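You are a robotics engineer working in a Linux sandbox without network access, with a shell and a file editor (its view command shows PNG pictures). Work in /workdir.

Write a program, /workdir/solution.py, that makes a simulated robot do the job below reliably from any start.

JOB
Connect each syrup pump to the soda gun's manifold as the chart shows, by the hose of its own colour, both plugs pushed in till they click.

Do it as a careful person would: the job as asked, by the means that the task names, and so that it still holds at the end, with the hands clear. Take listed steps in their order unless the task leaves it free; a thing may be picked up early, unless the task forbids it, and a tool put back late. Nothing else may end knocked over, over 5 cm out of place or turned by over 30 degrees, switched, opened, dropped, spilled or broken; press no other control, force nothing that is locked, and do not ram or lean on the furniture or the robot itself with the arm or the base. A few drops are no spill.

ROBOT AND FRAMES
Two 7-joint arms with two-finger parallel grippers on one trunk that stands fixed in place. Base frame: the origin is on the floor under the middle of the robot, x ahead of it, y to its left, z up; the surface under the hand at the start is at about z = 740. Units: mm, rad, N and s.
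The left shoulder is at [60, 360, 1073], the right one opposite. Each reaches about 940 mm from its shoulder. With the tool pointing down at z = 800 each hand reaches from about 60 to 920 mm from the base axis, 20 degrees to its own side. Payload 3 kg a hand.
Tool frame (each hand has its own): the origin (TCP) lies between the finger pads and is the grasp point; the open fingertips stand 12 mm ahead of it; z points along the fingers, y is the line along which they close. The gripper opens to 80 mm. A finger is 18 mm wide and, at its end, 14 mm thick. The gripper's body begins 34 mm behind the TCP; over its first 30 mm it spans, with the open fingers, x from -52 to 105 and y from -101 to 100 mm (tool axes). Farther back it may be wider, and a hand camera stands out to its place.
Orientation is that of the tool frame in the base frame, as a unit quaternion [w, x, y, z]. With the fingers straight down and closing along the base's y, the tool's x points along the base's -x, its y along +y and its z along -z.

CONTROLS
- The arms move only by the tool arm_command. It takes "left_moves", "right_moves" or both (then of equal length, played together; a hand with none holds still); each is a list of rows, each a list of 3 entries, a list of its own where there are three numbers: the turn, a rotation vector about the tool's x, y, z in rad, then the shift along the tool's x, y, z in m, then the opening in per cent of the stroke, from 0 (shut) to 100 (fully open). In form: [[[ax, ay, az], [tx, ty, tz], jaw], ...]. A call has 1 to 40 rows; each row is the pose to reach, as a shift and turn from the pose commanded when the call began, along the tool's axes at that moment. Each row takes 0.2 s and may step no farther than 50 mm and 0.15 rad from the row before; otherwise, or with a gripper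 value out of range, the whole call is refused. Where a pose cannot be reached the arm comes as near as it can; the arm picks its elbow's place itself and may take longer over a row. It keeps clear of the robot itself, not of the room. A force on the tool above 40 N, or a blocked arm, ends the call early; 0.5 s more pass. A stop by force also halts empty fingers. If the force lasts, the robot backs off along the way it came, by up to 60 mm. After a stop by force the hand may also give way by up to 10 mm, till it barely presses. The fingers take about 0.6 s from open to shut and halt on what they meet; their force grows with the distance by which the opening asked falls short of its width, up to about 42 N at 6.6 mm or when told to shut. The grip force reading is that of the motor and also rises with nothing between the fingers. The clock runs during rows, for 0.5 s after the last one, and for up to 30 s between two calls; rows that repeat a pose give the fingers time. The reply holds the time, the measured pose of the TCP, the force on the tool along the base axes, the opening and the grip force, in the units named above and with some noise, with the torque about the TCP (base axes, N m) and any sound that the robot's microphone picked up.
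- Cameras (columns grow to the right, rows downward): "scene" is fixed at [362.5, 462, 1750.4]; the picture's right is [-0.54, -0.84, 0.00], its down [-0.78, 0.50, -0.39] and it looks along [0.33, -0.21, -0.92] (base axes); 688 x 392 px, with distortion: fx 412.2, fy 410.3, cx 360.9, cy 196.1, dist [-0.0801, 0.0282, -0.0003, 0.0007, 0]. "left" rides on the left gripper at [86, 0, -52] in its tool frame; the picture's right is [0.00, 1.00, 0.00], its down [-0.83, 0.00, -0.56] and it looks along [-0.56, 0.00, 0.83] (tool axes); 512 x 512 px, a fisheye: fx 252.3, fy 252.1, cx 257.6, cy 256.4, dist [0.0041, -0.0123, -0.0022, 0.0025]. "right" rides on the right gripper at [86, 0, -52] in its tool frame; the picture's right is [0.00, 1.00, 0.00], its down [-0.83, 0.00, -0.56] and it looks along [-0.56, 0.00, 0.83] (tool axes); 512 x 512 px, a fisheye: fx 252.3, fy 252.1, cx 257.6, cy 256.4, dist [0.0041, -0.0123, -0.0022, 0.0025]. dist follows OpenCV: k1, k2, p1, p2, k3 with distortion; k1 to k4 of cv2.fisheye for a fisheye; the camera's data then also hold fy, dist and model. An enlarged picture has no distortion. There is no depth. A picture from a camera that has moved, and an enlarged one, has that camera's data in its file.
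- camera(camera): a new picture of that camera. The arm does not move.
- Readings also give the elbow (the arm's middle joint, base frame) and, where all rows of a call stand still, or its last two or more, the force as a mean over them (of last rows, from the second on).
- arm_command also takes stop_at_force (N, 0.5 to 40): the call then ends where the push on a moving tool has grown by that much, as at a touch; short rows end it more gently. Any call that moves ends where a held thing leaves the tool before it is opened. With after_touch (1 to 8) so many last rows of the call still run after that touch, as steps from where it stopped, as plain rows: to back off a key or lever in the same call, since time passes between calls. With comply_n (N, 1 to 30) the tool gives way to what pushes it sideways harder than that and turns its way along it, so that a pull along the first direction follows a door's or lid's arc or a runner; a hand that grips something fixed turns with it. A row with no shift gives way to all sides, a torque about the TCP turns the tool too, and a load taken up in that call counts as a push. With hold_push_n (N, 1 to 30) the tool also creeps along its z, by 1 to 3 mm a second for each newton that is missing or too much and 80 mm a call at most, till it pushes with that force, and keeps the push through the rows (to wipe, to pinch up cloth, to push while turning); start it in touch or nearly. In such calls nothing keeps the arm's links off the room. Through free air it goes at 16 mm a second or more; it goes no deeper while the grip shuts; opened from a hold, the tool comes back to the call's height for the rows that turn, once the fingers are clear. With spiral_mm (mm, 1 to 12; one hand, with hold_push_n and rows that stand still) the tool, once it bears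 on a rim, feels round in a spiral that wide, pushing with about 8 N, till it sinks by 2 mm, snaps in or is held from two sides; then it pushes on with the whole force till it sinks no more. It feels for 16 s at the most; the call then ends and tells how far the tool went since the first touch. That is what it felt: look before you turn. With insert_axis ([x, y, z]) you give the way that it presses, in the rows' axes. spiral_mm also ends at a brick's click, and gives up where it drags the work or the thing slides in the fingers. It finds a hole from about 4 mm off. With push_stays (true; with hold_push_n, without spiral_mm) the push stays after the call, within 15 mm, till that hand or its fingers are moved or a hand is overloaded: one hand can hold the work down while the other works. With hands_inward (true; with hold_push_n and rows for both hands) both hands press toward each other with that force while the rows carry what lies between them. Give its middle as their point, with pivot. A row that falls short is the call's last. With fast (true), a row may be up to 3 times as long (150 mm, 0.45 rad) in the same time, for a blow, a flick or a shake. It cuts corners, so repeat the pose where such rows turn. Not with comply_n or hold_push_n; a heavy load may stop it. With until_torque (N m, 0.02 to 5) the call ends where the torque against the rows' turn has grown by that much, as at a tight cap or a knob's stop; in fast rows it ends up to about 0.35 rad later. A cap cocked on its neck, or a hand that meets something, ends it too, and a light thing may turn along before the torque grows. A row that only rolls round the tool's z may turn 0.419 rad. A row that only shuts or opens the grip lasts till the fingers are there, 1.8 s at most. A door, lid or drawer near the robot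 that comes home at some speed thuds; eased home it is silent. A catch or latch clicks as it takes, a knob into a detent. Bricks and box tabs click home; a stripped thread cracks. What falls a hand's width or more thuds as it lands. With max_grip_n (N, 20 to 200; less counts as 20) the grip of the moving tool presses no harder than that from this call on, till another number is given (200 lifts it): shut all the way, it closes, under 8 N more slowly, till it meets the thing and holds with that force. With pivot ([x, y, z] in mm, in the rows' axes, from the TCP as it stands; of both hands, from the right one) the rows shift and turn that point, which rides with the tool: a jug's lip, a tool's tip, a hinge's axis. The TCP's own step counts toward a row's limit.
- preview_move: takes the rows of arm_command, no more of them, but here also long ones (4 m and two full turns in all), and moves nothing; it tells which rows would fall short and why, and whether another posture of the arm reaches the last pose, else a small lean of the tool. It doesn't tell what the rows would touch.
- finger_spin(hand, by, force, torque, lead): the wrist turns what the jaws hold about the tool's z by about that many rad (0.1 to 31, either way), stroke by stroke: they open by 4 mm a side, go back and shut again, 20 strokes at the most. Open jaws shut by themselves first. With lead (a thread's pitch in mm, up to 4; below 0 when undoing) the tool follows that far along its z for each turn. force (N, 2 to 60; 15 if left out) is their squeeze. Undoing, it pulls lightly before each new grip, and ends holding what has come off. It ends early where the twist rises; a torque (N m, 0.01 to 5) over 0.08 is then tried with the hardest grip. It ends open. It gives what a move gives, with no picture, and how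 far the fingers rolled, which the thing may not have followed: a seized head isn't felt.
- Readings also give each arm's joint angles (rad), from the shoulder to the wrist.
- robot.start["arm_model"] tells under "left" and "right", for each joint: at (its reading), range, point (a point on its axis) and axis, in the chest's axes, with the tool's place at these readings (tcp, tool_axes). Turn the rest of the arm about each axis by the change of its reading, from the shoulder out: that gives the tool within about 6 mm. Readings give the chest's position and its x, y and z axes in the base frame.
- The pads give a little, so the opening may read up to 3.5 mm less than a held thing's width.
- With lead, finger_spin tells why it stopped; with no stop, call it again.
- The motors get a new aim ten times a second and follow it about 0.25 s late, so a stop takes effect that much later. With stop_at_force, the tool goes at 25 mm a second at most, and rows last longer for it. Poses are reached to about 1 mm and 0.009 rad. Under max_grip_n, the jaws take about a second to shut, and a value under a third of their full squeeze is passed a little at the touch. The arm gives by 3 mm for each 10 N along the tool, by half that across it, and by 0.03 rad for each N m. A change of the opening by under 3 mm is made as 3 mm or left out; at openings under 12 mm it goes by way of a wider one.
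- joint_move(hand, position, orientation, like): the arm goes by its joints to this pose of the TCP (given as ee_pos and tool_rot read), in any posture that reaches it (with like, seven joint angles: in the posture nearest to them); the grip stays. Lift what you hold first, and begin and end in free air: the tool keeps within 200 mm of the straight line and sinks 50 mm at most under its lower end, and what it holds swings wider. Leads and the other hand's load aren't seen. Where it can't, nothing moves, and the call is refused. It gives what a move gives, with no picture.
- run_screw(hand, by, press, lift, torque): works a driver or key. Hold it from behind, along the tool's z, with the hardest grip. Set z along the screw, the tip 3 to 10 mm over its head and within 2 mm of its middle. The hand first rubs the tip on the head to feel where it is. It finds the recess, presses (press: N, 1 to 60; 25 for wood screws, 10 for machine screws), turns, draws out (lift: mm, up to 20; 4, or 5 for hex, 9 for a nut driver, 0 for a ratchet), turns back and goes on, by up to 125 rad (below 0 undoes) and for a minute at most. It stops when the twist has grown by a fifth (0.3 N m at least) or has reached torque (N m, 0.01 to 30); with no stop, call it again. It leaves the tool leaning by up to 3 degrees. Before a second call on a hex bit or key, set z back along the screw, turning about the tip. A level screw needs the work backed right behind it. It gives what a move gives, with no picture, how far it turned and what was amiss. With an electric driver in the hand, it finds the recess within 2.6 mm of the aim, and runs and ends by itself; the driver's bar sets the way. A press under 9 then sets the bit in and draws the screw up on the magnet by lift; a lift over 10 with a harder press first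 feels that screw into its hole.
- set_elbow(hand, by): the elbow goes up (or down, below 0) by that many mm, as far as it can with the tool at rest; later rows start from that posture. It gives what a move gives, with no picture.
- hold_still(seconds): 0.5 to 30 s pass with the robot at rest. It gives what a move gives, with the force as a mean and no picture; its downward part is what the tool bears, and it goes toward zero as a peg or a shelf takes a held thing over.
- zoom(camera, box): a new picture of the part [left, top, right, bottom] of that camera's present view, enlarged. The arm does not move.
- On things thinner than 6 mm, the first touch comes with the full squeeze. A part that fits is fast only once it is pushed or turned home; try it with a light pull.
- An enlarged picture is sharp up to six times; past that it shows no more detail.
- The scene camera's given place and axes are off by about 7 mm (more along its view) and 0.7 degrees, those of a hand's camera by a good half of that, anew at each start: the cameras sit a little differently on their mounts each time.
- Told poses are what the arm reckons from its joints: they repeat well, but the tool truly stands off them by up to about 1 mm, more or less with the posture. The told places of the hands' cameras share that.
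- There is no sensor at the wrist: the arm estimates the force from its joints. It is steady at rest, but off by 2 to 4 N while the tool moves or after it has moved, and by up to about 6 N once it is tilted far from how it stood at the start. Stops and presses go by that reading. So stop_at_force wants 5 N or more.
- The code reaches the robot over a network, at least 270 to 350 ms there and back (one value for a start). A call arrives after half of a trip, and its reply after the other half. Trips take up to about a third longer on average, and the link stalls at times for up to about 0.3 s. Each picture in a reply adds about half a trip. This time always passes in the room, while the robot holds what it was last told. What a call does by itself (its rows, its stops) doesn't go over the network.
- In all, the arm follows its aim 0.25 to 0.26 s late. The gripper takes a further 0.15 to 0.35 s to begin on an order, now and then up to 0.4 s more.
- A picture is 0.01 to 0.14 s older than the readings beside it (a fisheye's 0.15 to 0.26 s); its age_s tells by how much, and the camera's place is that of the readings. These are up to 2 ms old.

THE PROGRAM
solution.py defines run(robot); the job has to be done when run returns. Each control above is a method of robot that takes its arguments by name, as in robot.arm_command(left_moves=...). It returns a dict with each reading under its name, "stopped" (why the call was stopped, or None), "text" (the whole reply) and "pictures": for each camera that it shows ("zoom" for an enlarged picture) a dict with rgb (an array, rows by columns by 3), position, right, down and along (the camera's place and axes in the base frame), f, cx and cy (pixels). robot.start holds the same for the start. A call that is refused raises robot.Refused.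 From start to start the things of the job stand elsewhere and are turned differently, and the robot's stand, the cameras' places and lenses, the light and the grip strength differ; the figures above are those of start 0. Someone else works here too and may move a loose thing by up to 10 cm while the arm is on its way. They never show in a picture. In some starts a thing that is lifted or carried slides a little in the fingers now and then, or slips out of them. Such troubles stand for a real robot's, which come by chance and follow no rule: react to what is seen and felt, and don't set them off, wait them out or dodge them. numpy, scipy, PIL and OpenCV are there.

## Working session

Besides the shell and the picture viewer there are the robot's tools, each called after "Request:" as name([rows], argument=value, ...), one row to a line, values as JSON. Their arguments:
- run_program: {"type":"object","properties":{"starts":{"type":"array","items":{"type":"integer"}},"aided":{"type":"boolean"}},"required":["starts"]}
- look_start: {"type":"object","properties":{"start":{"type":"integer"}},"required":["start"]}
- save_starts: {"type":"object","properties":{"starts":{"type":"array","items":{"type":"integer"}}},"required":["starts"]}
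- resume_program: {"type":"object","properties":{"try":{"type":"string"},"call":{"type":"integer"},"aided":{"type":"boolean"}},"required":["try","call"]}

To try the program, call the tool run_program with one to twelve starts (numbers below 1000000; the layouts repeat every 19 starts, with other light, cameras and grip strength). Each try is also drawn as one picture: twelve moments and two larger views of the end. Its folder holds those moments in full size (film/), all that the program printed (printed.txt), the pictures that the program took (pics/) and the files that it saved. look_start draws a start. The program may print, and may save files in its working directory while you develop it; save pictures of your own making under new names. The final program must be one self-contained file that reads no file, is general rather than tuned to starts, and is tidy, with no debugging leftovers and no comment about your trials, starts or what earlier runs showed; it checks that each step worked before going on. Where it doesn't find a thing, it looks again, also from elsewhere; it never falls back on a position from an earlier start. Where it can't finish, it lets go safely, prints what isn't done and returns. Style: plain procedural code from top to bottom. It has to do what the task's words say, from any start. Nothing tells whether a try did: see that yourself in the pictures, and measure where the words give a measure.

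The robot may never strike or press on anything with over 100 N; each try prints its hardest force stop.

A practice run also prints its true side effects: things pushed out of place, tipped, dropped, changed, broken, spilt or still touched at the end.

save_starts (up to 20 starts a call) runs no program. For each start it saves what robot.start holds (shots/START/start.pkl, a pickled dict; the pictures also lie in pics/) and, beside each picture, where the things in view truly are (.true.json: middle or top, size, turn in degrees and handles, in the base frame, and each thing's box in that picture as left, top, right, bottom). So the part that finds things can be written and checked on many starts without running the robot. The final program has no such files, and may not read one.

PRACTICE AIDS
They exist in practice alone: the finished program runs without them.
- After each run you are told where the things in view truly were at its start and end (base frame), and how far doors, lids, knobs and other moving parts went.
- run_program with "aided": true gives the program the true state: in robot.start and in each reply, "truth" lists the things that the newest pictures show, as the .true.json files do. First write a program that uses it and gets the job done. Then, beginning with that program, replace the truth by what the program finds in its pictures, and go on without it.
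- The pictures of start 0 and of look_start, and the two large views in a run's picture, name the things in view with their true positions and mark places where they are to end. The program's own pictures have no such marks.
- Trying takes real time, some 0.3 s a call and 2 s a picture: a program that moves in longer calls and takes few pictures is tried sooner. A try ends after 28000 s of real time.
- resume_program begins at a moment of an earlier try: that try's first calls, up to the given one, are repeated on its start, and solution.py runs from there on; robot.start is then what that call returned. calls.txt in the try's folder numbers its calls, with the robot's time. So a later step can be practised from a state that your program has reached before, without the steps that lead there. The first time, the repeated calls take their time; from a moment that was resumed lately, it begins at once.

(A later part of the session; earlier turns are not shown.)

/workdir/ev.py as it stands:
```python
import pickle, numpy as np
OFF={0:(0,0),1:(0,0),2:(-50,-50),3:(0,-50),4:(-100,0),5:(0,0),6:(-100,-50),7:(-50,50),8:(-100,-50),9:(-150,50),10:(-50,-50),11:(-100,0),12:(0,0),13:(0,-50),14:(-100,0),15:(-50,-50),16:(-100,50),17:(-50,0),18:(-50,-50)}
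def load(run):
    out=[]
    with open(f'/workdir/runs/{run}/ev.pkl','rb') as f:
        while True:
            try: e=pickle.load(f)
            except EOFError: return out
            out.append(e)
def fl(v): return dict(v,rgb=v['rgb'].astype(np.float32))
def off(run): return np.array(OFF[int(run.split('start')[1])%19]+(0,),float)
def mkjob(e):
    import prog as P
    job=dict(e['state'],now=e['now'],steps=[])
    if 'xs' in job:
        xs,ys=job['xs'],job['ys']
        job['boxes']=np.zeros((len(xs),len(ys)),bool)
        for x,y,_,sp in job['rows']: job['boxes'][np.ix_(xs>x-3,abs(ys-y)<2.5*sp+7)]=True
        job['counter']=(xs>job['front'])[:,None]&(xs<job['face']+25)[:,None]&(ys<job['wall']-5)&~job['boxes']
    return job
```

Request:
run_program(starts=[194,195,196,197,198,199,200,201,202,205,206,207], aided=false)

```text
start 194: the program ran to its end; ended at 1038 s after 488 calls; force stops 2, the hardest at 40 N; side effects: none; picture: runs/019_start194/film.png
truly, at the start (base frame, mm): red hose middle [647.0, 213.0, 746.0]; red hose plug middle [603.0, 461.0, 749.0], turned 14.0 degrees; red hose plug middle [684.0, -37.0, 748.0], turned -172.0 degrees; yellow hose middle [410.0, 192.0, 744.0]; yellow hose plug middle [425.0, 444.0, 748.0], turned -3.0 degrees; yellow hose plug middle [396.0, -61.0, 748.0], turned 177.0 degrees; green hose middle [624.0, 285.0, 745.0]; green hose plug middle [625.0, 536.0, 749.0], turned -3.0 degrees; green hose plug middle [611.0, 33.0, 748.0], turned 172.0 degrees; blue hose middle [443.0, 309.0, 744.0]; blue hose plug middle [440.0, 562.0, 748.0], turned 1.0 degrees; blue hose plug middle [446.0, 56.0, 748.0], turned -179.0 degrees; white hose middle [514.0, 292.0, 744.0]; white hose plug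 middle [536.0, 544.0, 748.0], turned -5.0 degrees; white hose plug middle [491.0, 40.0, 748.0], turned 175.0 degrees; steel cap middle [525.0, -125.0, 752.0], turned 90.0 degrees
truly, at the end (base frame, mm): red hose middle [566.0, 343.0, 769.0]; red hose plug middle [668.0, 508.0, 790.0], turned -89.0 degrees; red hose plug middle [668.0, 175.0, 790.0], turned -91.0 degrees; yellow hose middle [547.0, 340.0, 771.0]; yellow hose plug middle [668.0, 464.0, 790.0], turned -90.0 degrees; yellow hose plug middle [668.0, 215.0, 790.0], turned -90.0 degrees; green hose middle [564.0, 258.0, 764.0]; green hose plug middle [668.0, 420.0, 790.0], turned -90.0 degrees; green hose plug middle [668.0, 95.0, 790.0], turned -90.0 degrees; blue hose middle [561.0, 216.0, 774.0]; blue hose plug middle [668.0, 376.0, 790.0], turned -89.0 degrees; blue hose plug middle [668.0, 55.0, 790.0], turned -90.0 degrees; white hose middle [542.0, 232.0, 765.0]; white hose plug middle [668.0, 332.0, 790.0], turned -90.0 degrees; white hose plug middle [668.0, 135.0, 790.0], turned -90.0 degrees; red napkin middle [593.0, -412.0, 765.0], its own corners [[586.0, -438.0, 744.0], [658.0, -489.0, 749.0], [610.0, -468.0, 754.0], [541.0, -335.0, 774.0]], 18% lying open
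All five hoses are connected.

start 195: the program ran to its end; ended at 773 s after 358 calls; force stops 0; side effects: none; picture: runs/019_start195/film.png
truly, at the start (base frame, mm): red hose middle [564.0, 175.0, 744.0]; red hose plug middle [564.0, 427.0, 748.0], turned -6.0 degrees; red hose plug middle [576.0, -78.0, 748.0], turned -178.0 degrees; yellow hose middle [482.0, 260.0, 744.0]; yellow hose plug middle [474.0, 513.0, 748.0], turned 2.0 degrees; yellow hose plug middle [491.0, 7.0, 748.0], turned -178.0 degrees; green hose middle [731.0, 226.0, 744.0]; green hose plug middle [718.0, 479.0, 748.0], turned 3.0 degrees; green hose plug middle [745.0, -26.0, 748.0], turned -177.0 degrees; blue hose middle [560.0, 182.0, 746.0]; blue hose plug middle [611.0, 430.0, 748.0], turned -13.0 degrees; blue hose plug middle [531.0, -69.0, 748.0], turned 177.0 degrees; white hose middle [637.0, 299.0, 744.0]; white hose plug middle [663.0, 550.0, 748.0], turned -10.0 degrees; white hose plug middle [649.0, 48.0, 748.0], turned -170.0 degrees; steel cap middle [625.0, -125.0, 752.0], turned 90.0 degrees
truly, at the end (base frame, mm): red hose middle [665.0, 342.0, 773.0]; red hose plug middle [768.0, 508.0, 790.0], turned -89.0 degrees; red hose plug middle [768.0, 175.0, 790.0], turned -91.0 degrees; yellow hose middle [647.0, 341.0, 772.0]; yellow hose plug middle [768.0, 464.0, 789.0], turned -90.0 degrees; yellow hose plug middle [768.0, 215.0, 790.0], turned -90.0 degrees; green hose middle [665.0, 258.0, 765.0]; green hose plug middle [768.0, 420.0, 790.0], turned -90.0 degrees; green hose plug middle [768.0, 95.0, 789.0], turned -91.0 degrees; blue hose middle [662.0, 216.0, 772.0]; blue hose plug middle [768.0, 376.0, 790.0], turned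 -89.0 degrees; blue hose plug middle [768.0, 55.0, 790.0], turned -91.0 degrees; white hose middle [642.0, 231.0, 763.0]; white hose plug middle [768.0, 332.0, 790.0], turned -90.0 degrees; white hose plug middle [768.0, 135.0, 790.0], turned -90.0 degrees; soda gun middle [912.0, 219.0, 757.0], turned -90.0 degrees
All five hoses are connected.

start 196: the program ran to its end; ended at 900 s after 421 calls; force stops 0; side effects: none; picture: runs/019_start196/film.png
truly, at the start (base frame, mm): red hose middle [537.0, 195.0, 744.0]; red hose plug middle [536.0, 448.0, 748.0], turned 0.0 degrees; red hose plug middle [537.0, -58.0, 748.0], turned -180.0 degrees; yellow hose middle [393.0, 184.0, 744.0]; yellow hose plug middle [409.0, 436.0, 748.0], turned -4.0 degrees; yellow hose plug middle [377.0, -69.0, 748.0], turned 176.0 degrees; green hose middle [650.0, 189.0, 744.0]; green hose plug middle [643.0, 441.0, 748.0], turned 2.0 degrees; green hose plug middle [658.0, -64.0, 748.0], turned -178.0 degrees; blue hose middle [438.0, 170.0, 744.0]; blue hose plug middle [452.0, 423.0, 748.0], turned -3.0 degrees; blue hose plug middle [424.0, -82.0, 748.0], turned 177.0 degrees; white hose middle [490.0, 254.0, 744.0]; white hose plug middle [494.0, 508.0, 748.0], turned -1.0 degrees; white hose plug middle [486.0, 2.0, 748.0], turned 179.0 degrees; strainer top middle [610.0, -175.0, 767.0], turned 90.0 degrees
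truly, at the end (base frame, mm): red hose middle [566.0, 292.0, 769.0]; red hose plug middle [668.0, 458.0, 790.0], turned -90.0 degrees; red hose plug middle [668.0, 125.0, 790.0], turned -91.0 degrees; yellow hose middle [547.0, 290.0, 769.0]; yellow hose plug middle [668.0, 414.0, 789.0], turned -90.0 degrees; yellow hose plug middle [668.0, 165.0, 790.0], turned -90.0 degrees; green hose middle [565.0, 208.0, 765.0]; green hose plug middle [668.0, 370.0, 790.0], turned -90.0 degrees; green hose plug middle [668.0, 46.0, 790.0], turned -91.0 degrees; blue hose middle [562.0, 166.0, 774.0]; blue hose plug middle [668.0, 326.0, 790.0], turned -90.0 degrees; blue hose plug middle [668.0, 5.0, 790.0], turned -90.0 degrees; white hose middle [542.0, 182.0, 764.0]; white hose plug middle [668.0, 282.0, 790.0], turned -90.0 degrees; white hose plug middle [668.0, 85.0, 790.0], turned -90.0 degrees; red napkin middle [593.0, -461.0, 765.0], its own corners [[586.0, -488.0, 744.0], [658.0, -539.0, 749.0], [610.0, -518.0, 754.0], [541.0, -385.0, 774.0]], 18% lying open
All five hoses are connected.

start 197: the program ran to its end; ended at 739 s after 343 calls; force stops 0; side effects: none; picture: runs/019_start197/film.png
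truly, at the start (base frame, mm): red hose middle [590.0, 321.0, 744.0]; red hose plug middle [591.0, 574.0, 748.0], turned 0.0 degrees; red hose plug middle [589.0, 68.0, 748.0], turned 180.0 degrees; yellow hose middle [446.0, 265.0, 744.0]; yellow hose plug middle [442.0, 518.0, 748.0], turned 2.0 degrees; yellow hose plug middle [442.0, 12.0, 748.0], turned 178.0 degrees; green hose middle [664.0, 286.0, 744.0]; green hose plug middle [667.0, 539.0, 748.0], turned -1.0 degrees; green hose plug middle [662.0, 33.0, 748.0], turned 179.0 degrees; blue hose middle [471.0, 358.0, 744.0]; blue hose plug middle [455.0, 610.0, 748.0], turned 3.0 degrees; blue hose plug middle [487.0, 105.0, 748.0], turned -177.0 degrees; white hose middle [539.0, 340.0, 744.0]; white hose plug middle [532.0, 593.0, 748.0], turned 2.0 degrees; white hose plug middle [546.0, 87.0, 748.0], turned -178.0 degrees; steel cube middle [452.0, -85.0, 752.0], turned -94.0 degrees
truly, at the end (base frame, mm): red hose middle [616.0, 393.0, 768.0]; red hose plug middle [718.0, 558.0, 790.0], turned -90.0 degrees; red hose plug middle [717.0, 226.0, 789.0], turned -91.0 degrees; yellow hose middle [597.0, 390.0, 769.0]; yellow hose plug middle [718.0, 514.0, 790.0], turned -90.0 degrees; yellow hose plug middle [718.0, 265.0, 789.0], turned -90.0 degrees; green hose middle [615.0, 308.0, 764.0]; green hose plug middle [718.0, 470.0, 790.0], turned -90.0 degrees; green hose plug middle [718.0, 145.0, 790.0], turned -90.0 degrees; blue hose middle [612.0, 266.0, 773.0]; blue hose plug middle [718.0, 426.0, 790.0], turned -90.0 degrees; blue hose plug middle [718.0, 105.0, 790.0], turned -90.0 degrees; white hose middle [592.0, 283.0, 764.0]; white hose plug middle [718.0, 382.0, 790.0], turned -90.0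 degrees; white hose plug middle [718.0, 185.0, 790.0], turned -90.0 degrees; soda gun middle [862.0, 269.0, 757.0], turned -90.0 degrees
All five hoses are connected.

start 198: the program ran to its end; ended at 913 s after 424 calls; force stops 0; side effects: none; picture: runs/019_start198/film.png
truly, at the start (base frame, mm): red hose middle [539.0, 230.0, 744.0]; red hose plug middle [549.0, 483.0, 748.0], turned -2.0 degrees; red hose plug middle [529.0, -23.0, 748.0], turned 178.0 degrees; yellow hose middle [406.0, 157.0, 744.0]; yellow hose plug middle [417.0, 410.0, 748.0], turned -2.0 degrees; yellow hose plug middle [395.0, -95.0, 748.0], turned 178.0 degrees; green hose middle [618.0, 244.0, 744.0]; green hose plug middle [625.0, 497.0, 748.0], turned -2.0 degrees; green hose plug middle [610.0, -9.0, 748.0], turned 178.0 degrees; blue hose middle [463.0, 131.0, 744.0]; blue hose plug middle [466.0, 384.0, 748.0], turned 0.0 degrees; blue hose plug middle [461.0, -122.0, 748.0], turned 180.0 degrees; white hose middle [494.0, 238.0, 744.0]; white hose plug middle [510.0, 491.0, 748.0], turned -4.0 degrees; white hose plug middle [477.0, -14.0, 748.0], turned 176.0 degrees; steel cube middle [402.0, -185.0, 752.0], turned -94.0 degrees
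truly, at the end (base frame, mm): red hose middle [566.0, 293.0, 769.0]; red hose plug middle [668.0, 458.0, 790.0], turned -90.0 degrees; red hose plug middle [667.0, 125.0, 789.0], turned -91.0 degrees; yellow hose middle [547.0, 289.0, 770.0]; yellow hose plug middle [668.0, 414.0, 790.0], turned -89.0 degrees; yellow hose plug middle [668.0, 165.0, 790.0], turned -90.0 degrees; green hose middle [565.0, 208.0, 765.0]; green hose plug middle [668.0, 370.0, 790.0], turned -89.0 degrees; green hose plug middle [668.0, 45.0, 790.0], turned -90.0 degrees; blue hose middle [562.0, 166.0, 774.0]; blue hose plug middle [668.0, 326.0, 790.0], turned -90.0 degrees; blue hose plug middle [668.0, 5.0, 790.0], turned -90.0 degrees; white hose middle [542.0, 182.0, 765.0]; white hose plug middle [668.0, 282.0, 790.0], turned -90.0 degrees; white hose plug middle [668.0, 85.0, 790.0], turned -90.0 degrees; red napkin middle [593.0, -462.0, 765.0], its own corners [[586.0, -488.0, 744.0], [658.0, -539.0, 749.0], [610.0, -518.0, 754.0], [541.0, -385.0, 774.0]], 18% lying open
All five hoses are connected.

start 199: the program ran to its end; ended at 943 s after 437 calls; force stops 0; side effects: none; picture: runs/019_start199/film.png
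truly, at the start (base frame, mm): red hose middle [419.0, 236.0, 744.0]; red hose plug middle [472.0, 484.0, 748.0], turned -12.0 degrees; red hose plug middle [366.0, -11.0, 748.0], turned 170.0 degrees; yellow hose middle [347.0, 334.0, 744.0]; yellow hose plug middle [350.0, 588.0, 748.0], turned -1.0 degrees; yellow hose plug middle [344.0, 82.0, 748.0], turned 179.0 degrees; green hose middle [544.0, 247.0, 744.0]; green hose plug middle [583.0, 496.0, 748.0], turned -1.0 degrees; green hose plug middle [491.0, 1.0, 748.0], turned 171.0 degrees; blue hose middle [406.0, 341.0, 746.0]; blue hose plug middle [405.0, 593.0, 748.0], turned -2.0 degrees; blue hose plug middle [445.0, 93.0, 749.0], turned -162.0 degrees; white hose middle [526.0, 356.0, 746.0]; white hose plug middle [490.0, 604.0, 749.0], turned 2.0 degrees; white hose plug middle [616.0, 123.0, 749.0], turned -149.0 degrees; cobbler shaker middle [655.0, -75.0, 790.0], turned 90.0 degrees
truly, at the end (base frame, mm): red hose middle [515.0, 392.0, 774.0]; red hose plug middle [618.0, 558.0, 790.0], turned -89.0 degrees; red hose plug middle [618.0, 225.0, 790.0], turned -90.0 degrees; yellow hose middle [497.0, 391.0, 773.0]; yellow hose plug middle [618.0, 514.0, 790.0], turned -90.0 degrees; yellow hose plug middle [618.0, 265.0, 789.0], turned -90.0 degrees; green hose middle [515.0, 308.0, 766.0]; green hose plug middle [618.0, 470.0, 790.0], turned -90.0 degrees; green hose plug middle [618.0, 145.0, 790.0], turned -90.0 degrees; blue hose middle [511.0, 266.0, 775.0]; blue hose plug middle [618.0, 426.0, 789.0], turned -90.0 degrees; blue hose plug middle [618.0, 106.0, 790.0], turned -91.0 degrees; white hose middle [491.0, 283.0, 766.0]; white hose plug middle [618.0, 382.0, 790.0], turned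 -91.0 degrees; white hose plug middle [618.0, 185.0, 790.0], turned -89.0 degrees; red napkin middle [543.0, -361.0, 765.0], its own corners [[536.0, -388.0, 744.0], [608.0, -439.0, 749.0], [560.0, -418.0, 754.0], [491.0, -285.0, 774.0]], 18% lying open
All five hoses are connected.

start 200: the program ran to its end; ended at 1051 s after 494 calls; force stops 0; side effects: none; picture: runs/019_start200/film.png
truly, at the start (base frame, mm): red hose middle [629.0, 154.0, 744.0]; red hose plug middle [592.0, 404.0, 748.0], turned 8.0 degrees; red hose plug middle [681.0, -94.0, 748.0], turned -167.0 degrees; yellow hose middle [460.0, 233.0, 744.0]; yellow hose plug middle [454.0, 486.0, 748.0], turned 1.0 degrees; yellow hose plug middle [466.0, -20.0, 748.0], turned -179.0 degrees; green hose middle [652.0, 255.0, 745.0]; green hose plug middle [659.0, 508.0, 748.0], turned 0.0 degrees; green hose plug middle [638.0, 2.0, 749.0], turned 177.0 degrees; blue hose middle [495.0, 147.0, 744.0]; blue hose plug middle [514.0, 399.0, 748.0], turned -4.0 degrees; blue hose plug middle [476.0, -106.0, 748.0], turned 176.0 degrees; white hose middle [550.0, 200.0, 744.0]; white hose plug middle [554.0, 453.0, 748.0], turned -1.0 degrees; white hose plug middle [547.0, -53.0, 748.0], turned 179.0 degrees; steel cube middle [510.0, -185.0, 752.0], turned -84.0 degrees
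truly, at the end (base frame, mm): red hose middle [617.0, 292.0, 768.0]; red hose plug middle [718.0, 458.0, 789.0], turned -89.0 degrees; red hose plug middle [718.0, 125.0, 790.0], turned -90.0 degrees; yellow hose middle [598.0, 290.0, 769.0]; yellow hose plug middle [718.0, 414.0, 790.0], turned -90.0 degrees; yellow hose plug middle [718.0, 165.0, 789.0], turned -90.0 degrees; green hose middle [615.0, 208.0, 764.0]; green hose plug middle [718.0, 370.0, 790.0], turned -90.0 degrees; green hose plug middle [718.0, 45.0, 789.0], turned -90.0 degrees; blue hose middle [612.0, 166.0, 773.0]; blue hose plug middle [718.0, 326.0, 789.0], turned -90.0 degrees; blue hose plug middle [718.0, 5.0, 790.0], turned -91.0 degrees; white hose middle [592.0, 182.0, 764.0]; white hose plug middle [718.0, 282.0, 789.0], turned -90.0 degrees; white hose plug middle [718.0, 85.0, 790.0], turned -90.0 degrees; soda gun middle [862.0, 169.0, 757.0], turned -90.0 degrees
All five hoses are connected.

start 201: the program ran to its end; ended at 784 s after 364 calls; force stops 0; side effects: none; picture: runs/019_start201/film.png
truly, at the start (base frame, mm): red hose middle [542.0, 289.0, 744.0]; red hose plug middle [551.0, 542.0, 748.0], turned -2.0 degrees; red hose plug middle [533.0, 36.0, 748.0], turned 178.0 degrees; yellow hose middle [387.0, 276.0, 744.0]; yellow hose plug middle [372.0, 529.0, 748.0], turned 4.0 degrees; yellow hose plug middle [403.0, 24.0, 748.0], turned -176.0 degrees; green hose middle [559.0, 205.0, 744.0]; green hose plug middle [568.0, 458.0, 748.0], turned -2.0 degrees; green hose plug middle [551.0, -48.0, 748.0], turned 178.0 degrees; blue hose middle [460.0, 180.0, 744.0]; blue hose plug middle [451.0, 433.0, 748.0], turned 2.0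 degrees; blue hose plug middle [470.0, -73.0, 748.0], turned -178.0 degrees; white hose middle [480.0, 309.0, 744.0]; white hose plug middle [468.0, 562.0, 748.0], turned 3.0 degrees; white hose plug middle [491.0, 56.0, 748.0], turned -177.0 degrees; steel cap middle [525.0, -125.0, 752.0], turned 90.0 degrees
truly, at the end (base frame, mm): red hose middle [566.0, 342.0, 770.0]; red hose plug middle [668.0, 508.0, 790.0], turned -90.0 degrees; red hose plug middle [668.0, 175.0, 790.0], turned -91.0 degrees; yellow hose middle [547.0, 340.0, 771.0]; yellow hose plug middle [668.0, 464.0, 790.0], turned -90.0 degrees; yellow hose plug middle [668.0, 215.0, 790.0], turned -90.0 degrees; green hose middle [565.0, 258.0, 766.0]; green hose plug middle [668.0, 420.0, 790.0], turned -90.0 degrees; green hose plug middle [668.0, 95.0, 790.0], turned -90.0 degrees; blue hose middle [562.0, 216.0, 775.0]; blue hose plug middle [668.0, 376.0, 790.0], turned -89.0 degrees; blue hose plug middle [668.0, 55.0, 790.0], turned -90.0 degrees; white hose middle [542.0, 231.0, 765.0]; white hose plug middle [668.0, 332.0, 790.0], turned -90.0 degrees; white hose plug middle [668.0, 135.0, 790.0], turned -89.0 degrees; red napkin middle [593.0, -412.0, 765.0], its own corners [[586.0, -438.0, 744.0], [658.0, -489.0, 749.0], [610.0, -468.0, 754.0], [541.0, -335.0, 774.0]], 18% lying open
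All five hoses are connected.

start 202: the program ran to its end; ended at 950 s after 429 calls; force stops 0; side effects: none; picture: runs/019_start202/film.png
truly, at the start (base frame, mm): red hose middle [693.0, 249.0, 744.0]; red hose plug middle [742.0, 498.0, 748.0], turned -11.0 degrees; red hose plug middle [647.0, 0.0, 748.0], turned 172.0 degrees; yellow hose middle [487.0, 173.0, 744.0]; yellow hose plug middle [497.0, 426.0, 748.0], turned -2.0 degrees; yellow hose plug middle [477.0, -80.0, 748.0], turned 178.0 degrees; green hose middle [708.0, 314.0, 749.0]; green hose plug middle [661.0, 561.0, 749.0], turned -164.0 degrees; green hose plug middle [707.0, 63.0, 748.0], turned -6.0 degrees; blue hose middle [532.0, 193.0, 744.0]; blue hose plug middle [530.0, 446.0, 748.0], turned 0.0 degrees; blue hose plug middle [533.0, -60.0, 748.0], turned -180.0 degrees; white hose middle [587.0, 217.0, 744.0]; white hose plug middle [589.0, 470.0, 748.0], turned 0.0 degrees; white hose plug middle [585.0, -36.0, 748.0], turned 180.0 degrees; steel cube middle [560.0, -135.0, 752.0], turned -84.0 degrees
truly, at the end (base frame, mm): red hose middle [666.0, 342.0, 771.0]; red hose plug middle [768.0, 508.0, 790.0], turned -89.0 degrees; red hose plug middle [768.0, 175.0, 790.0], turned -91.0 degrees; yellow hose middle [647.0, 340.0, 772.0]; yellow hose plug middle [768.0, 464.0, 790.0], turned -90.0 degrees; yellow hose plug middle [768.0, 215.0, 790.0], turned -90.0 degrees; green hose middle [665.0, 256.0, 769.0]; green hose plug middle [768.0, 420.0, 790.0], turned 91.0 degrees; green hose plug middle [768.0, 95.0, 790.0], turned 90.0 degrees; blue hose middle [661.0, 216.0, 776.0]; blue hose plug middle [768.0, 376.0, 790.0], turned -90.0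 degrees; blue hose plug middle [768.0, 55.0, 790.0], turned -90.0 degrees; white hose middle [642.0, 231.0, 766.0]; white hose plug middle [768.0, 332.0, 790.0], turned -90.0 degrees; white hose plug middle [768.0, 135.0, 790.0], turned -90.0 degrees; soda gun middle [912.0, 219.0, 757.0], turned -90.0 degrees
All five hoses are connected.

start 205: the program ran to its end; ended at 840 s after 399 calls; force stops 0; side effects: none; picture: runs/019_start205/film.png
truly, at the start (base frame, mm): red hose middle [634.0, 133.0, 747.0]; red hose plug middle [703.0, 374.0, 749.0], turned 170.0 degrees; red hose plug middle [531.0, -98.0, 749.0], turned -26.0 degrees; yellow hose middle [436.0, 145.0, 744.0]; yellow hose plug middle [446.0, 398.0, 748.0], turned -2.0 degrees; yellow hose plug middle [426.0, -108.0, 748.0], turned 178.0 degrees; green hose middle [603.0, 175.0, 745.0]; green hose plug middle [599.0, 427.0, 750.0], turned 179.0 degrees; green hose plug middle [624.0, -77.0, 750.0], turned 7.0 degrees; blue hose middle [498.0, 212.0, 744.0]; blue hose plug middle [510.0, 465.0, 748.0], turned -3.0 degrees; blue hose plug middle [487.0, -41.0, 748.0], turned 177.0 degrees; white hose middle [545.0, 232.0, 744.0]; white hose plug middle [555.0, 485.0, 748.0], turned -2.0 degrees; white hose plug middle [535.0, -21.0, 748.0], turned 178.0 degrees; cobbler shaker middle [755.0, -175.0, 790.0], turned 90.0 degrees
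truly, at the end (base frame, mm): red hose middle [616.0, 291.0, 767.0]; red hose plug middle [718.0, 458.0, 790.0], turned 92.0 degrees; red hose plug middle [718.0, 125.0, 790.0], turned 89.0 degrees; yellow hose middle [597.0, 290.0, 770.0]; yellow hose plug middle [718.0, 414.0, 790.0], turned -90.0 degrees; yellow hose plug middle [718.0, 165.0, 790.0], turned -90.0 degrees; green hose middle [614.0, 207.0, 769.0]; green hose plug middle [718.0, 370.0, 789.0], turned 91.0 degrees; green hose plug middle [718.0, 45.0, 790.0], turned 89.0 degrees; blue hose middle [611.0, 166.0, 775.0]; blue hose plug middle [718.0, 326.0, 790.0], turned -90.0 degrees; blue hose plug middle [718.0, 5.0, 790.0], turned -90.0 degrees; white hose middle [592.0, 183.0, 765.0]; white hose plug middle [718.0, 282.0, 790.0], turned -90.0 degrees; white hose plug middle [718.0, 85.0, 790.0], turned -90.0 degrees; soda gun middle [862.0, 169.0, 757.0], turned -90.0 degrees
All five hoses are connected.

start 206: the program ran to its end; ended at 800 s after 376 calls; force stops 0; side effects: none; picture: runs/019_start206/film.png
truly, at the start (base frame, mm): red hose middle [545.0, 324.0, 744.0]; red hose plug middle [538.0, 576.0, 748.0], turned 1.0 degrees; red hose plug middle [532.0, 72.0, 748.0], turned 172.0 degrees; yellow hose middle [384.0, 298.0, 744.0]; yellow hose plug middle [386.0, 551.0, 748.0], turned 0.0 degrees; yellow hose plug middle [383.0, 45.0, 748.0], turned 180.0 degrees; green hose middle [645.0, 279.0, 744.0]; green hose plug middle [619.0, 531.0, 748.0], turned 6.0 degrees; green hose plug middle [671.0, 27.0, 748.0], turned -174.0 degrees; blue hose middle [436.0, 223.0, 744.0]; blue hose plug middle [449.0, 475.0, 748.0], turned -3.0 degrees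; blue hose plug middle [424.0, -30.0, 748.0], turned 177.0 degrees; white hose middle [528.0, 254.0, 746.0]; white hose plug middle [586.0, 500.0, 749.0], turned -18.0 degrees; white hose plug middle [490.0, 4.0, 748.0], turned 173.0 degrees; strainer top middle [610.0, -75.0, 767.0], turned 90.0 degrees
truly, at the end (base frame, mm): red hose middle [571.0, 379.0, 769.0]; red hose plug middle [668.0, 558.0, 790.0], turned -89.0 degrees; red hose plug middle [668.0, 225.0, 790.0], turned -90.0 degrees; yellow hose middle [547.0, 390.0, 773.0]; yellow hose plug middle [668.0, 514.0, 790.0], turned -90.0 degrees; yellow hose plug middle [668.0, 265.0, 790.0], turned -90.0 degrees; green hose middle [566.0, 308.0, 763.0]; green hose plug middle [668.0, 470.0, 790.0], turned -90.0 degrees; green hose plug middle [668.0, 145.0, 790.0], turned -90.0 degrees; blue hose middle [561.0, 266.0, 774.0]; blue hose plug middle [668.0, 426.0, 790.0], turned -90.0 degrees; blue hose plug middle [668.0, 106.0, 789.0], turned -91.0 degrees; white hose middle [550.0, 314.0, 765.0]; white hose plug middle [668.0, 383.0, 790.0], turned -91.0 degrees; white hose plug middle [668.0, 185.0, 790.0], turned -91.0 degrees; red napkin middle [593.0, -361.0, 765.0], its own corners [[586.0, -388.0, 744.0], [658.0, -439.0, 749.0], [610.0, -418.0, 754.0], [541.0, -285.0, 774.0]], 18% lying open
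All five hoses are connected.

start 207: the program ran to its end; ended at 728 s after 340 calls; force stops 0; side effects: none; picture: runs/019_start207/film.png
truly, at the start (base frame, mm): red hose middle [594.0, 252.0, 744.0]; red hose plug middle [600.0, 505.0, 748.0], turned -1.0 degrees; red hose plug middle [588.0, -1.0, 748.0], turned 179.0 degrees; yellow hose middle [452.0, 270.0, 744.0]; yellow hose plug middle [466.0, 522.0, 748.0], turned -3.0 degrees; yellow hose plug middle [437.0, 17.0, 748.0], turned 177.0 degrees; green hose middle [642.0, 241.0, 744.0]; green hose plug middle [655.0, 494.0, 748.0], turned -3.0 degrees; green hose plug middle [629.0, -12.0, 748.0], turned 177.0 degrees; blue hose middle [491.0, 197.0, 744.0]; blue hose plug middle [504.0, 450.0, 748.0], turned -3.0 degrees; blue hose plug middle [479.0, -55.0, 748.0], turned 177.0 degrees; white hose middle [529.0, 287.0, 744.0]; white hose plug middle [533.0, 540.0, 748.0], turned -1.0 degrees; white hose plug middle [524.0, 34.0, 748.0], turned 179.0 degrees; steel cap middle [575.0, -125.0, 752.0], turned 90.0 degrees
truly, at the end (base frame, mm): red hose middle [616.0, 342.0, 770.0]; red hose plug middle [718.0, 508.0, 790.0], turned -89.0 degrees; red hose plug middle [718.0, 175.0, 790.0], turned -90.0 degrees; yellow hose middle [597.0, 340.0, 771.0]; yellow hose plug middle [718.0, 464.0, 790.0], turned -90.0 degrees; yellow hose plug middle [718.0, 215.0, 790.0], turned -90.0 degrees; green hose middle [615.0, 258.0, 765.0]; green hose plug middle [718.0, 420.0, 790.0], turned -90.0 degrees; green hose plug middle [718.0, 95.0, 790.0], turned -90.0 degrees; blue hose middle [612.0, 216.0, 775.0]; blue hose plug middle [718.0, 376.0, 790.0], turned -90.0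 degrees; blue hose plug middle [718.0, 55.0, 790.0], turned -90.0 degrees; white hose middle [592.0, 232.0, 765.0]; white hose plug middle [718.0, 332.0, 790.0], turned -90.0 degrees; white hose plug middle [718.0, 135.0, 790.0], turned -90.0 degrees; soda gun middle [862.0, 219.0, 757.0], turned -90.0 degrees
All five hoses are connected.
```

```bash
cd /workdir && for s in 194 195 196 197 198 199 200 201 202 205 206 207; do d=runs/019_start$s; echo "$s steps $(grep -c ^STEP $d/log.txt) failed $(grep -c FAILED $d/log.txt) spirals $(grep -c 'arm_c \[5\]' $d/log.txt) $(grep ^CPU $d/log.txt) $(grep UNSEEN $d/log.txt) | $(grep -oE 'leant|its limit|blocked|left the|heard: [a-z]+' $d/log.txt | sort | uniq -c | tr '\n' ' ')"; done; ./sl2.sh 019_start194 | cut -c1-260
```

```text
194 steps 23 failed 0 spirals 2 CPU 79.495956924 MB 282 UNSEEN set() |      10 heard: snap       2 its limit 
195 steps 17 failed 0 spirals 3 CPU 56.733540358 MB 277 UNSEEN set() |      10 heard: snap 
196 steps 21 failed 0 spirals 0 CPU 70.938303676 MB 260 UNSEEN set() |      10 heard: snap 
197 steps 16 failed 0 spirals 5 CPU 52.971018095 MB 274 UNSEEN set() |      10 heard: snap 
198 steps 21 failed 0 spirals 2 CPU 66.13092522 MB 280 UNSEEN set() |      10 heard: snap 
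199 steps 22 failed 0 spirals 0 CPU 72.444108737 MB 276 UNSEEN set() |      10 heard: snap 
200 steps 24 failed 0 spirals 2 CPU 81.775534931 MB 288 UNSEEN set() |      10 heard: snap 
201 steps 17 failed 0 spirals 4 CPU 58.468656319 MB 272 UNSEEN set() |      10 heard: snap 
202 steps 22 failed 0 spirals 1 CPU 79.12111841 MB 275 UNSEEN set() |      10 heard: snap 
205 steps 19 failed 0 spirals 1 CPU 62.260084171 MB 276 UNSEEN set() |      10 heard: snap 
206 steps 18 failed 0 spirals 2 CPU 59.569885063 MB 280 UNSEEN set() |      10 heard: snap 
207 steps 16 failed 0 spirals 2 CPU 52.392316626 MB 286 UNSEEN set() |      10 heard: snap 
 > r0(76,459,104) r1(-5,-34,-84) y0(256,442,87) y1(284,-60,-93) g0(54,533,85) g1(68,34,-99) b0(240,558,91) b1(233,57,-89) w0(144,541,85) w1(188,41,-96)
1 shift y0(256,442,87) [[0,0,0,6.5],y0(295,442,98)] > r1(-5,-33,-1) y0(297,442,97)
2 shift b0(239,558,91) [[20,0,0,0],b0(284,558,103)] > r1(-5,-35,-85) b0(285,558,103)
3 shift b1(232,62,-89) [[0,0,0,0],b1(244,62,-92)] > b1(244,61,-92)
4 shift w0(143,541,84) [[20,0,0,0],w0(236,541,108)] > w0(237,542,107) w1(186,47,-92)
5 shift w1(186,47,-92) [[0,0,0,0],w1(200,47,-96)] > w1(201,46,-96)
6 rake r0(76,459,105) [[629.2,419,756.1],[517.7,419,756.1]] > r0(193,456,113) r1(0,-7,-70) g0(167,533,85) g1(57,51,-80)
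7 rake g1(57,51,-80) [[643.8,149,756.1],[521.6,149,756.1]] > r0(183,477,95) r1(99,-12,-66) g0(167,549,86) g1(161,50,-81)
8 shift r1(99,-12,-66) [[0,0,0,0],r1(128,-12,-73)] > r0(183,483,93) r1(129,-13,-75) g0(164,555,84) g1(163,56,-82)
9 shift g0(164,555,84) [[20,0,0,0],g0(255,555,107)] > r0(248,484,110) r1(132,-3,-82) g0(253,557,101) g1(163,66,-88) w0(233,544,99)
10 shift r0(248,484,110) [[0,0,0,6.5],r0(184,484,94)] > r0(185,483,91) r1(132,-14,-82) g0(256,544,111) g1(159,57,-84)
11 connect r0(185,483,91) > r1(144,100,-84) g0(279,595,110) g1(177,124,-93) -r0
12 shift r1(144,100,-84) [[20,0,7,3.6],r1(132,99,-81)] > r1(132,100,-81) g1(171,123,-99)
13 connect r1(132,100,-81) > g0(274,586,118) -r1
14 shift g1(169,119,-101) [[0,0,0,6.5],g1(160,99,-98)] > g0(266,569,117) g1(161,99,-98)
15 connect g1(161,99,-98) > g0(238,507,114) -g1
16 shift g0(238,507,114) [[0,0,-7,6.5],g0(184,527,100)] > g0(183,520,100) w0(236,543,104)
17 connect g0(183,520,100) > -g0
18 connect w1(201,46,-93) > w0(239,516,93) -w1
19 connect w0(239,516,93) !402:heard: snap > -w0
20 connect b0(283,558,102) !422:heard: snap > b1(242,2,-92) -b0
21 connect b1(242,2,-92) > -b1
22 connect y0(297,443,97) > y1(295,105,-103) -y0
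23 connect y1(295,105,-103)
```

View /workdir/runs/019_start194/film.png

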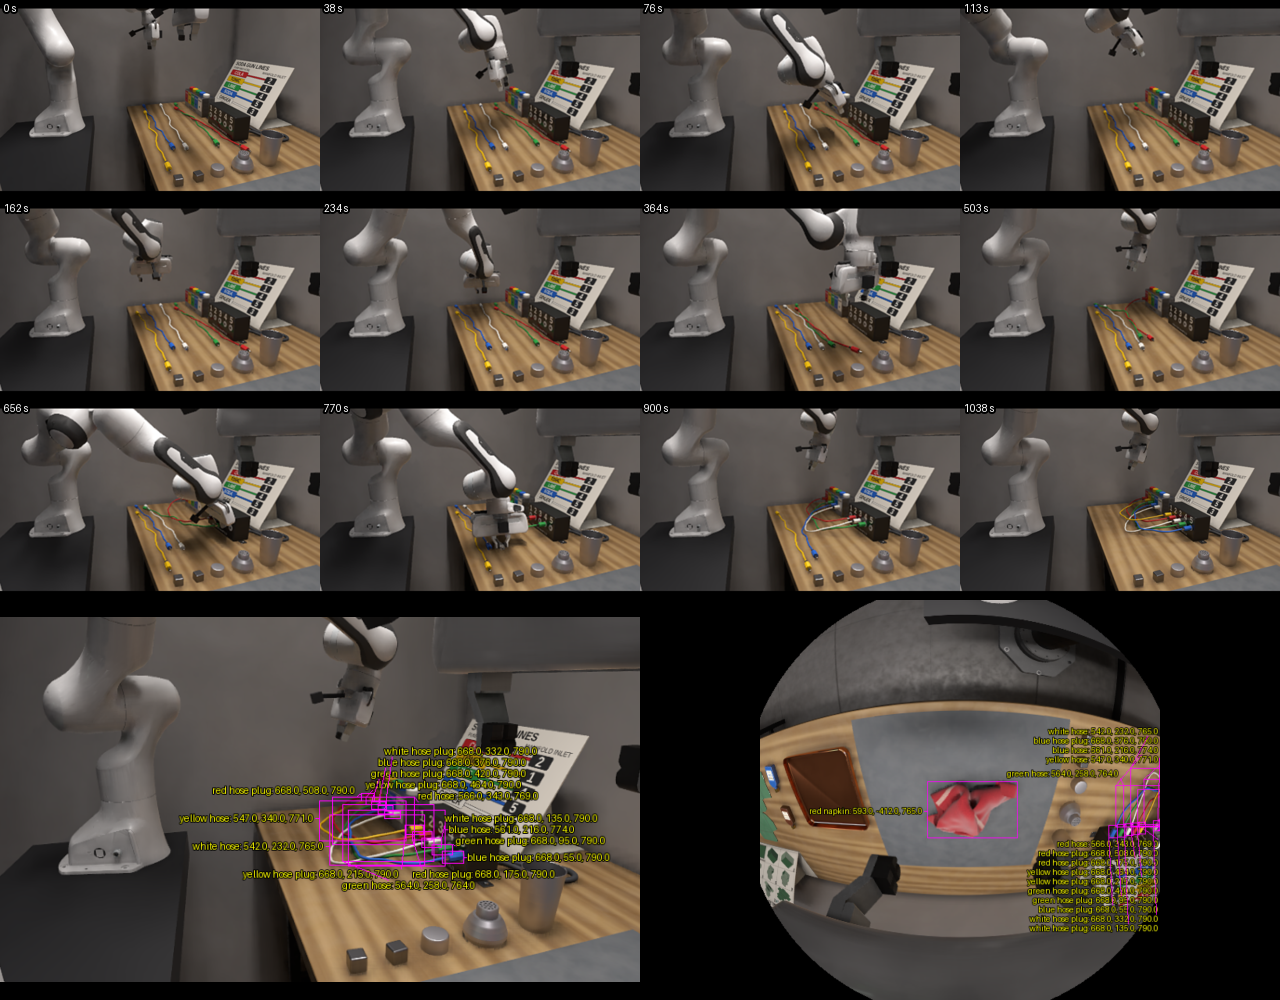

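```bash
cd /workdir && grep -nE '^\s+(39[7-9]|40[0-4]|41[7-9]|42[0-4]) ' runs/019_start194/log.txt | cut -d'|' -f1 | cut -c1-330; cat runs/019_start194/printed.txt | tail -5
```

```text
424:   397 arm_c  t 819.3 [637.1, 332.0, 794.9] F [1.1, -0.4, 1.7] o 15.8 elb 332  
425:   398 arm_c [10] t 821.7 [647.4, 332.1, 795.2] F [-0.7, 0.2, 2.3] o 15.8 elb 332 ['stopped in row 8: touch'] 
426:   399 arm_c [5] t 839.1 [655.2, 333.1, 797.0] F [-8.1, -8.6, -1.5] o 15.8 elb 335 ['the left tool went since the first touch: [5.1, 0.8, 1.1]'] 
427:   400 arm_c  t 840.8 [655.2, 333.4, 797.0] F [-3.1, -15.6, -2.9] o 15.8 elb 338  
428:   401 arm_c  t 842.2 [655.2, 333.2, 797.0] F [-8.5, -8.2, -1.3] o 15.8 elb 335  
430:   402 arm_c [28] t 844.8 [660.3, 332.6, 797.0] F [-3.1, -1.3, 3.0] o 15.8 elb 334 ['heard: snap', 'stopped in row 9: the force on the tool passed its limit at 40 N (the readings are from after the stop)'] 
432:   403 arm_c  t 846.9 [660.3, 332.6, 797.0] F [0.3, -1.6, 0.7] o 23.7 elb 334  
433:   404 arm_c  t 848.7 [590.0, 332.9, 916.2] F [2.1, -1.8, 0.8] o 23.7 elb 346  
448:   417 arm_c  t 879.9 [637.7, 375.9, 795.9] F [1.9, -0.1, 1.8] o 15.8 elb 368  
449:   418 arm_c [10] t 883.1 [654.7, 376.0, 796.7] F [2.0, -0.7, 2.2] o 15.8 elb 367 ['stopped in row 12: touch'] 
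450:   419 arm_c  t 884.7 [654.5, 376.6, 796.5] F [6.8, -5.9, 1.5] o 15.8 elb 371  
451:   420 arm_c  t 886.1 [654.5, 376.3, 796.6] F [0.8, -0.4, 2.9] o 15.8 elb 368  
453:   421 arm_c [28] t 888.5 [657.0, 376.1, 796.5] F [-1.2, -0.6, 2.8] o 15.8 elb 369 ['stopped in row 8: touch'] 
454:   422 arm_c [35] t 891.5 [661.6, 376.0, 796.8] F [-3.3, 1.4, 3.4] o 15.8 elb 366 ['heard: snap', 'stopped in row 10: the force on the tool passed its limit at 40 N (the readings are from after the stop)'] 
456:   423 arm_c  t 893.6 [661.5, 376.0, 796.8] F [-0.1, -0.5, 1.3] o 23.7 elb 366  
457:   424 arm_c  t 895.5 [592.2, 376.5, 915.5] F [2.3, -0.8, 0.9] o 23.7 elb 363  
All five hoses are connected.
```

```bash
cd /workdir && python3 - <<'P'
import re,glob
# forces of the pushes and clicks
for d in sorted(glob.glob('runs/019_start*')):
    out=[]
    for l in open(d+'/log.txt'):
        if 'heard: snap' in l:
            m=re.search(r'arm_c (\[[^\]]*\])? *t \S+ \[[^\]]*\] F \[([^\]]*)\]',l)
            out.append((m.group(1), round(float(m.group(2).split(',')[0]))))
    print(d[-3:], out)
P
```

```text
194 [('[28]', -5), ('[35]', -5), ('[28]', -3), ('[28]', -3), ('[28]', -5), ('[28]', -3), ('[35]', -3), ('[28]', -4), ('[28]', -3), ('[28]', 0)]
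195 [('[28]', 0), ('[28]', -1), ('[35]', -3), ('[28]', -4), ('[28]', -2), ('[28]', 0), ('[28]', -4), ('[28]', -1), ('[35]', -2), ('[28]', -4)]
196 [('[28]', 0), ('[28]', 0), ('[28]', 0), ('[28]', -3), ('[28]', 0), ('[28]', 0), ('[28]', -3), ('[28]', 0), ('[35]', -3), ('[28]', -1)]
197 [('[28]', -7), ('[28]', -4), ('[28]', -4), ('[28]', 0), ('[28]', -2), ('[28]', -3), ('[28]', -5), ('[28]', -5), ('[28]', -3), ('[28]', -4)]
198 [('[28]', -4), ('[28]', -3), ('[28]', 4), ('[28]', -4), ('[28]', -4), ('[28]', -4), ('[28]', -2), ('[28]', -3), ('[28]', -3), ('[28]', -7)]
199 [('[28]', -3), ('[28]', -2), ('[28]', -4), ('[28]', -1), ('[28]', -3), ('[28]', -2), ('[28]', -2), ('[28]', -3), ('[28]', -2), ('[28]', -4)]
200 [('[28]', -5), ('[35]', -6), ('[28]', -5), ('[28]', -3), ('[28]', -7), ('[28]', -1), ('[28]', -3), ('[28]', -6), ('[28]', -5), ('[35]', -5)]
201 [('[28]', -4), ('[28]', 0), ('[28]', -4), ('[28]', -4), ('[28]', -4), ('[28]', -3), ('[28]', -3), ('[28]', -2), ('[28]', -3), ('[28]', -3)]
202 [('[28]', -3), ('[28]', -5), ('[28]', -2), ('[28]', -5), ('[28]', -6), ('[28]', -7), ('[28]', -4), ('[28]', -3), ('[28]', -5), ('[28]', -3)]
205 [('[28]', -1), ('[28]', 0), ('[28]', 0), ('[28]', -3), ('[28]', -1), ('[28]', -3), ('[28]', -2), ('[28]', -4), ('[28]', -5), ('[28]', -1)]
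206 [('[28]', -5), ('[28]', -4), ('[28]', -2), ('[28]', 0), ('[28]', -3), ('[28]', -2), ('[28]', -5), ('[28]', -5), ('[28]', -5), ('[28]', -3)]
207 [('[28]', -4), ('[28]', -3), ('[28]', -2), ('[28]', -4), ('[28]', -2), ('[28]', -5), ('[28]', -4), ('[28]', -4), ('[28]', -7), ('[28]', -5)]
```

```bash
cd /workdir && cat u13.py; python3 u13.py 019 | cut -c1-260; for s in 194 195 196 197 198 199 200 201 202 205 206 207; do echo -n "$s click gaps: "; grep 'push True' runs/019_start$s/log.txt | awk '{printf "%s ", $4}'; echo -n " hover max: "; grep hover runs/019_start$s/log.txt | python3 -c "
import sys,re,math
print(max(round(math.hypot(*map(float,re.search(r'\[(.*?), (.*?),',l).groups())),1) for l in sys.stdin))"; done
```

```text
import re,sys,glob,numpy as np, prog as P
from ev import *
# first approach of every connect: gap at first stop, spiral travel, lateral test travel
for d in sorted(glob.glob('runs/'+sys.argv[1]+'*')):
    st=load(d[5:])[-1]['state']; L=open(d+'/log.txt').read().split('\n'); out=[]
    for i,l in enumerate(L):
        if l.startswith('STEP'): w=l.split(); kind=w[2]; nm=w[3][:2]
        if l.startswith('   offset [') and kind=='connect':
            o=np.array(eval(l[10:])); key=[c for c in P.COLOURS if c[0]==nm[0]][0],int(nm[1])
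            at,ax=P.socket_station(st,key,o,0); s=nm+':'
            for m in L[i+1:i+9]:
                q=re.match(r'\s+\d+ arm_c (\[\d+\])? ?t [\d.]+ (\[.*?\]) F (\[.*?\])',m)
                if 'caught' in m: s+=m.split()[1][0]; break
                if not q: continue
                p=np.array(eval(q[2]))
                if q[1]=='[10]':
                    if s[-1]!=':': break
                    s+=f'{at[0]-p[0]:.0f}'; p0=p
                if q[1]=='[5]': s+=f"~{at[0]-p[0]:.0f}({p[1]-at[1]:+.0f}{p[2]-at[2]:+.0f}){'' if 'sank' in m else 'X'}"
            out.append(s)
    print(d[14:],' '.join(out))
194 r0:6T r1:9~4(+1+1)T g1:4T g0:6T w1:1T w0:13~5(+1+0)XT b0:7T b1:4T y0:7T y1:2T
195 g1:13~4(-0+0)T g0:6T w1:5T w0:7T b0:14~6(+1+0)T b1:11~3(+1+1)T r0:6T r1:5T y0:6T y1:2T
196 g1:5T g0:6T r1:6T r0:4T w1:5T w0:6T b1:6T b0:6T y0:6T y1:4T
197 g1:15~7(+1+2)T g0:5T r0:5T r1:13~6(+0+1)T w1:14~6(+0+2)T w0:5T b1:13~6(+0+2)T b0:6T y0:6T y1:13~5(-0+1)T
198 g1:6T g0:14~6(+0+1)T r1:6T r0:7T w1:6T w0:8T b0:8T b1:6T y0:13~6(-1+2)T y1:6T
199 w1:4T w0:7T g1:5T g0:7T b1:4T b0:7T r0:7T r1:4T y0:7T y1:3T
200 g0:8T g1:7T r1:7T r0:5T w1:14~6(-0+1)T w0:13~7(-1-0)T b1:6T b0:7T y0:6T y1:6T
201 g0:7T g1:7T r0:6T r1:7T w1:14~7(-2+2)T w0:12~6(-2+1)T b1:9T b0:13~6(-2+1)T y0:6T y1:14~7(-1+2)T
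202 g0:4T g1:3T r1:9~2(+1+1)T r0:4T w1:4T w0:6T b0:6T b1:4T y0:5T y1:1T
205 r0:3T r1:7T g1:6T g0:9F w0:4T w1:6T b0:4T b1:7T y0:3T y1:5T
206 g1:5T g0:7T w0:14~7(-1+1)T w1:2T r1:10~3(+0-0)T r0:6T b1:4T b0:8T y0:7T y1:1T
207 g1:5T g0:5T r0:10~3(-2+0)T r1:5T w1:5T w0:5T b1:5T b0:4T y0:3T y1:9~2(-1+0)T
194 click gaps: 0.0 -2.5 -1.5 0.3 -4.0 0.2 -0.2 -1.2 0.5 -3.8  hover max: 2.0
195 click gaps: -0.0 1.3 -4.1 0.9 1.0 -0.9 0.2 -0.5 0.3 -2.6  hover max: 2.4
196 click gaps: -0.2 -0.5 -0.7 -1.4 -0.1 0.7 0.5 0.1 -0.2 -1.4  hover max: 2.8
197 click gaps: 1.3 -0.4 -1.2 2.2 0.6 -0.0 0.8 0.4 0.3 0.3  hover max: 2.4
198 click gaps: 0.4 1.9 1.5 0.6 0.3 2.7 2.9 -0.2 2.0 0.2  hover max: 2.1
199 click gaps: -1.6 1.3 -0.9 1.6 -1.6 1.1 1.5 -1.4 1.3 -2.9  hover max: 1.5
200 click gaps: 0.1 0.3 1.1 2.1 1.1 3.5 1.0 -0.0 0.4 -0.1  hover max: 2.8
201 click gaps: 0.9 1.0 -0.1 1.4 2.5 1.4 2.9 1.1 0.5 2.4  hover max: 3.1
202 click gaps: -1.2 -2.8 -2.0 -1.4 -1.3 0.1 0.7 -1.5 -0.9 -4.2  hover max: 3.5
205 click gaps: -2.3 1.3 -0.2 -4.0 -1.6 0.9 -1.3 0.8 -1.7 -0.5  hover max: 2.4
206 click gaps: -0.7 0.8 2.6 -3.6 -2.2 0.3 -1.7 2.3 1.2 -4.3  hover max: 3.5
207 click gaps: -0.3 -1.2 -1.8 -0.2 -0.6 -1.1 -0.6 -1.5 -2.8 -2.9  hover max: 2.6
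```

```bash
cd /workdir && grep -n -A32 'STEP.*connect g0' runs/019_start205/log.txt | cut -d'|' -f1 | cut -c1-220
```

```text
259:STEP 12 connect g0(164,432,75,0.90) []
260-   241 joint  t 490.6 [564.6, 371.6, 929.5] F [1.6, -0.1, 2.0] o 79.7 elb 152  
261-   242 arm_c  t 492.8 [564.4, 428.7, 836.3] F [0.7, -0.6, 3.5] o 24.8 elb 173  
262-   hover g0(164,434,75,0.91) [-0.0, 2.3, 0.0]
263-   244 arm_c [12] t 496.7 [564.6, 430.9, 775.6] F [0.8, 0.8, 3.1] o 24.8 elb 181  
264-   245 arm_c [8] t 499.5 [564.6, 430.5, 754.7] F [0.8, 1.7, 3.4] o 24.8 elb 187  
265-   246 arm_c  t 501.2 [564.6, 430.5, 754.7] F [0.6, 1.7, 3.5] o 16.7 elb 186  
266-   offset [-1.4, 0.0, 7.0]
267-   247 arm_c  t 506.3 [686.9, 371.7, 796.5] F [0.1, 0.6, 3.0] o 16.7 elb 320  
268-   248 arm_c [10] t 509.5 [702.5, 370.6, 794.9] F [0.1, 0.4, 0.4] o 16.0 elb 316 ['stopped in row 12: touch'] 
269-   249 arm_c  t 511.1 [700.7, 377.4, 798.2] F [-1.8, 0.1, 2.4] o 16.0 elb 319  
270-   250 arm_c  t 512.5 [702.4, 371.0, 796.6] F [-1.2, 0.0, 2.1] o 16.0 elb 315  
271-   caught False
272-   251 arm_c  t 514.2 [690.1, 371.8, 790.8] F [0.3, 2.7, 2.6] o 16.0 elb 323  
273-   252 arm_c [10] t 516.7 [701.0, 371.4, 790.2] F [0.4, 1.1, 1.9] o 16.0 elb 320 ['stopped in row 9: touch'] 
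274-   253 arm_c [5] t 522.9 [708.9, 370.7, 794.3] F [-0.4, -0.6, 0.0] o 15.8 elb 318 ['the left tool went since the first touch: [8.1, -0.9, 4.0]', 'stopped in row 2: it sank and bears again, or is held from two sides']
275-   254 arm_c  t 524.5 [708.9, 370.9, 794.2] F [4.0, -7.5, 0.3] o 15.8 elb 320  
276-   255 arm_c  t 526.0 [708.8, 370.7, 794.3] F [0.0, -0.9, 1.1] o 15.8 elb 318  
277-   caught True
278-   256 arm_c  t 527.2 [708.9, 370.7, 794.4] F [-5.3, -0.4, -0.5] o 15.8 elb 318  
279-   257 arm_c [28] t 530.0 [715.3, 370.5, 794.7] F [-3.3, 1.1, 2.9] o 15.8 elb 314 ['heard: snap', 'stopped in row 9: touch'] 
280-   push True gap -4.0
281-   258 arm_c  t 531.7 [715.8, 371.2, 796.6] F [1.2, 0.7, 2.7] o 23.9 elb 318  
282-   259 arm_c  t 533.6 [644.9, 370.2, 916.0] F [0.1, 2.5, 3.2] o 23.9 elb 325  
283-  => OK
284-   260 arm_c  t 534.9 [620.7, 370.6, 929.8] F [0.0, 0.8, 3.2] o 23.9 elb 335  
285-   261 joint  t 537.9 [609.7, 371.2, 980.4] F [-0.5, -0.2, 0.7] o 23.9 elb 297  
286-   262 arm_c  t 539.6 [609.9, 371.6, 979.8] F [-0.1, -0.1, 0.7] o 79.9 elb 296  
287-   264 arm_c  t 542.8 [610.8, 61.3, 979.6] F [-0.9, 1.3, 0.7] o 79.9 elb 207  
288-SCENE y0(285,397,88,0.92) y1(305,-106,-92,0.84) b0(248,463,95,0.91) b1(243,-38,-94,0.87) w0(208,509,96,0.91) w1(191,7,-92,0.90) {}
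289-STEP 13 connect w0(208,509,96,0.91) []
290-   266 joint  t 548.2 [521.6, 372.0, 930.2] F [2.1, -0.7, 2.5] o 79.9 elb 180  
291-   267 arm_c  t 550.2 [522.0, 505.9, 836.1] F [1.4, 0.5, 0.6] o 25.0 elb 227  
```

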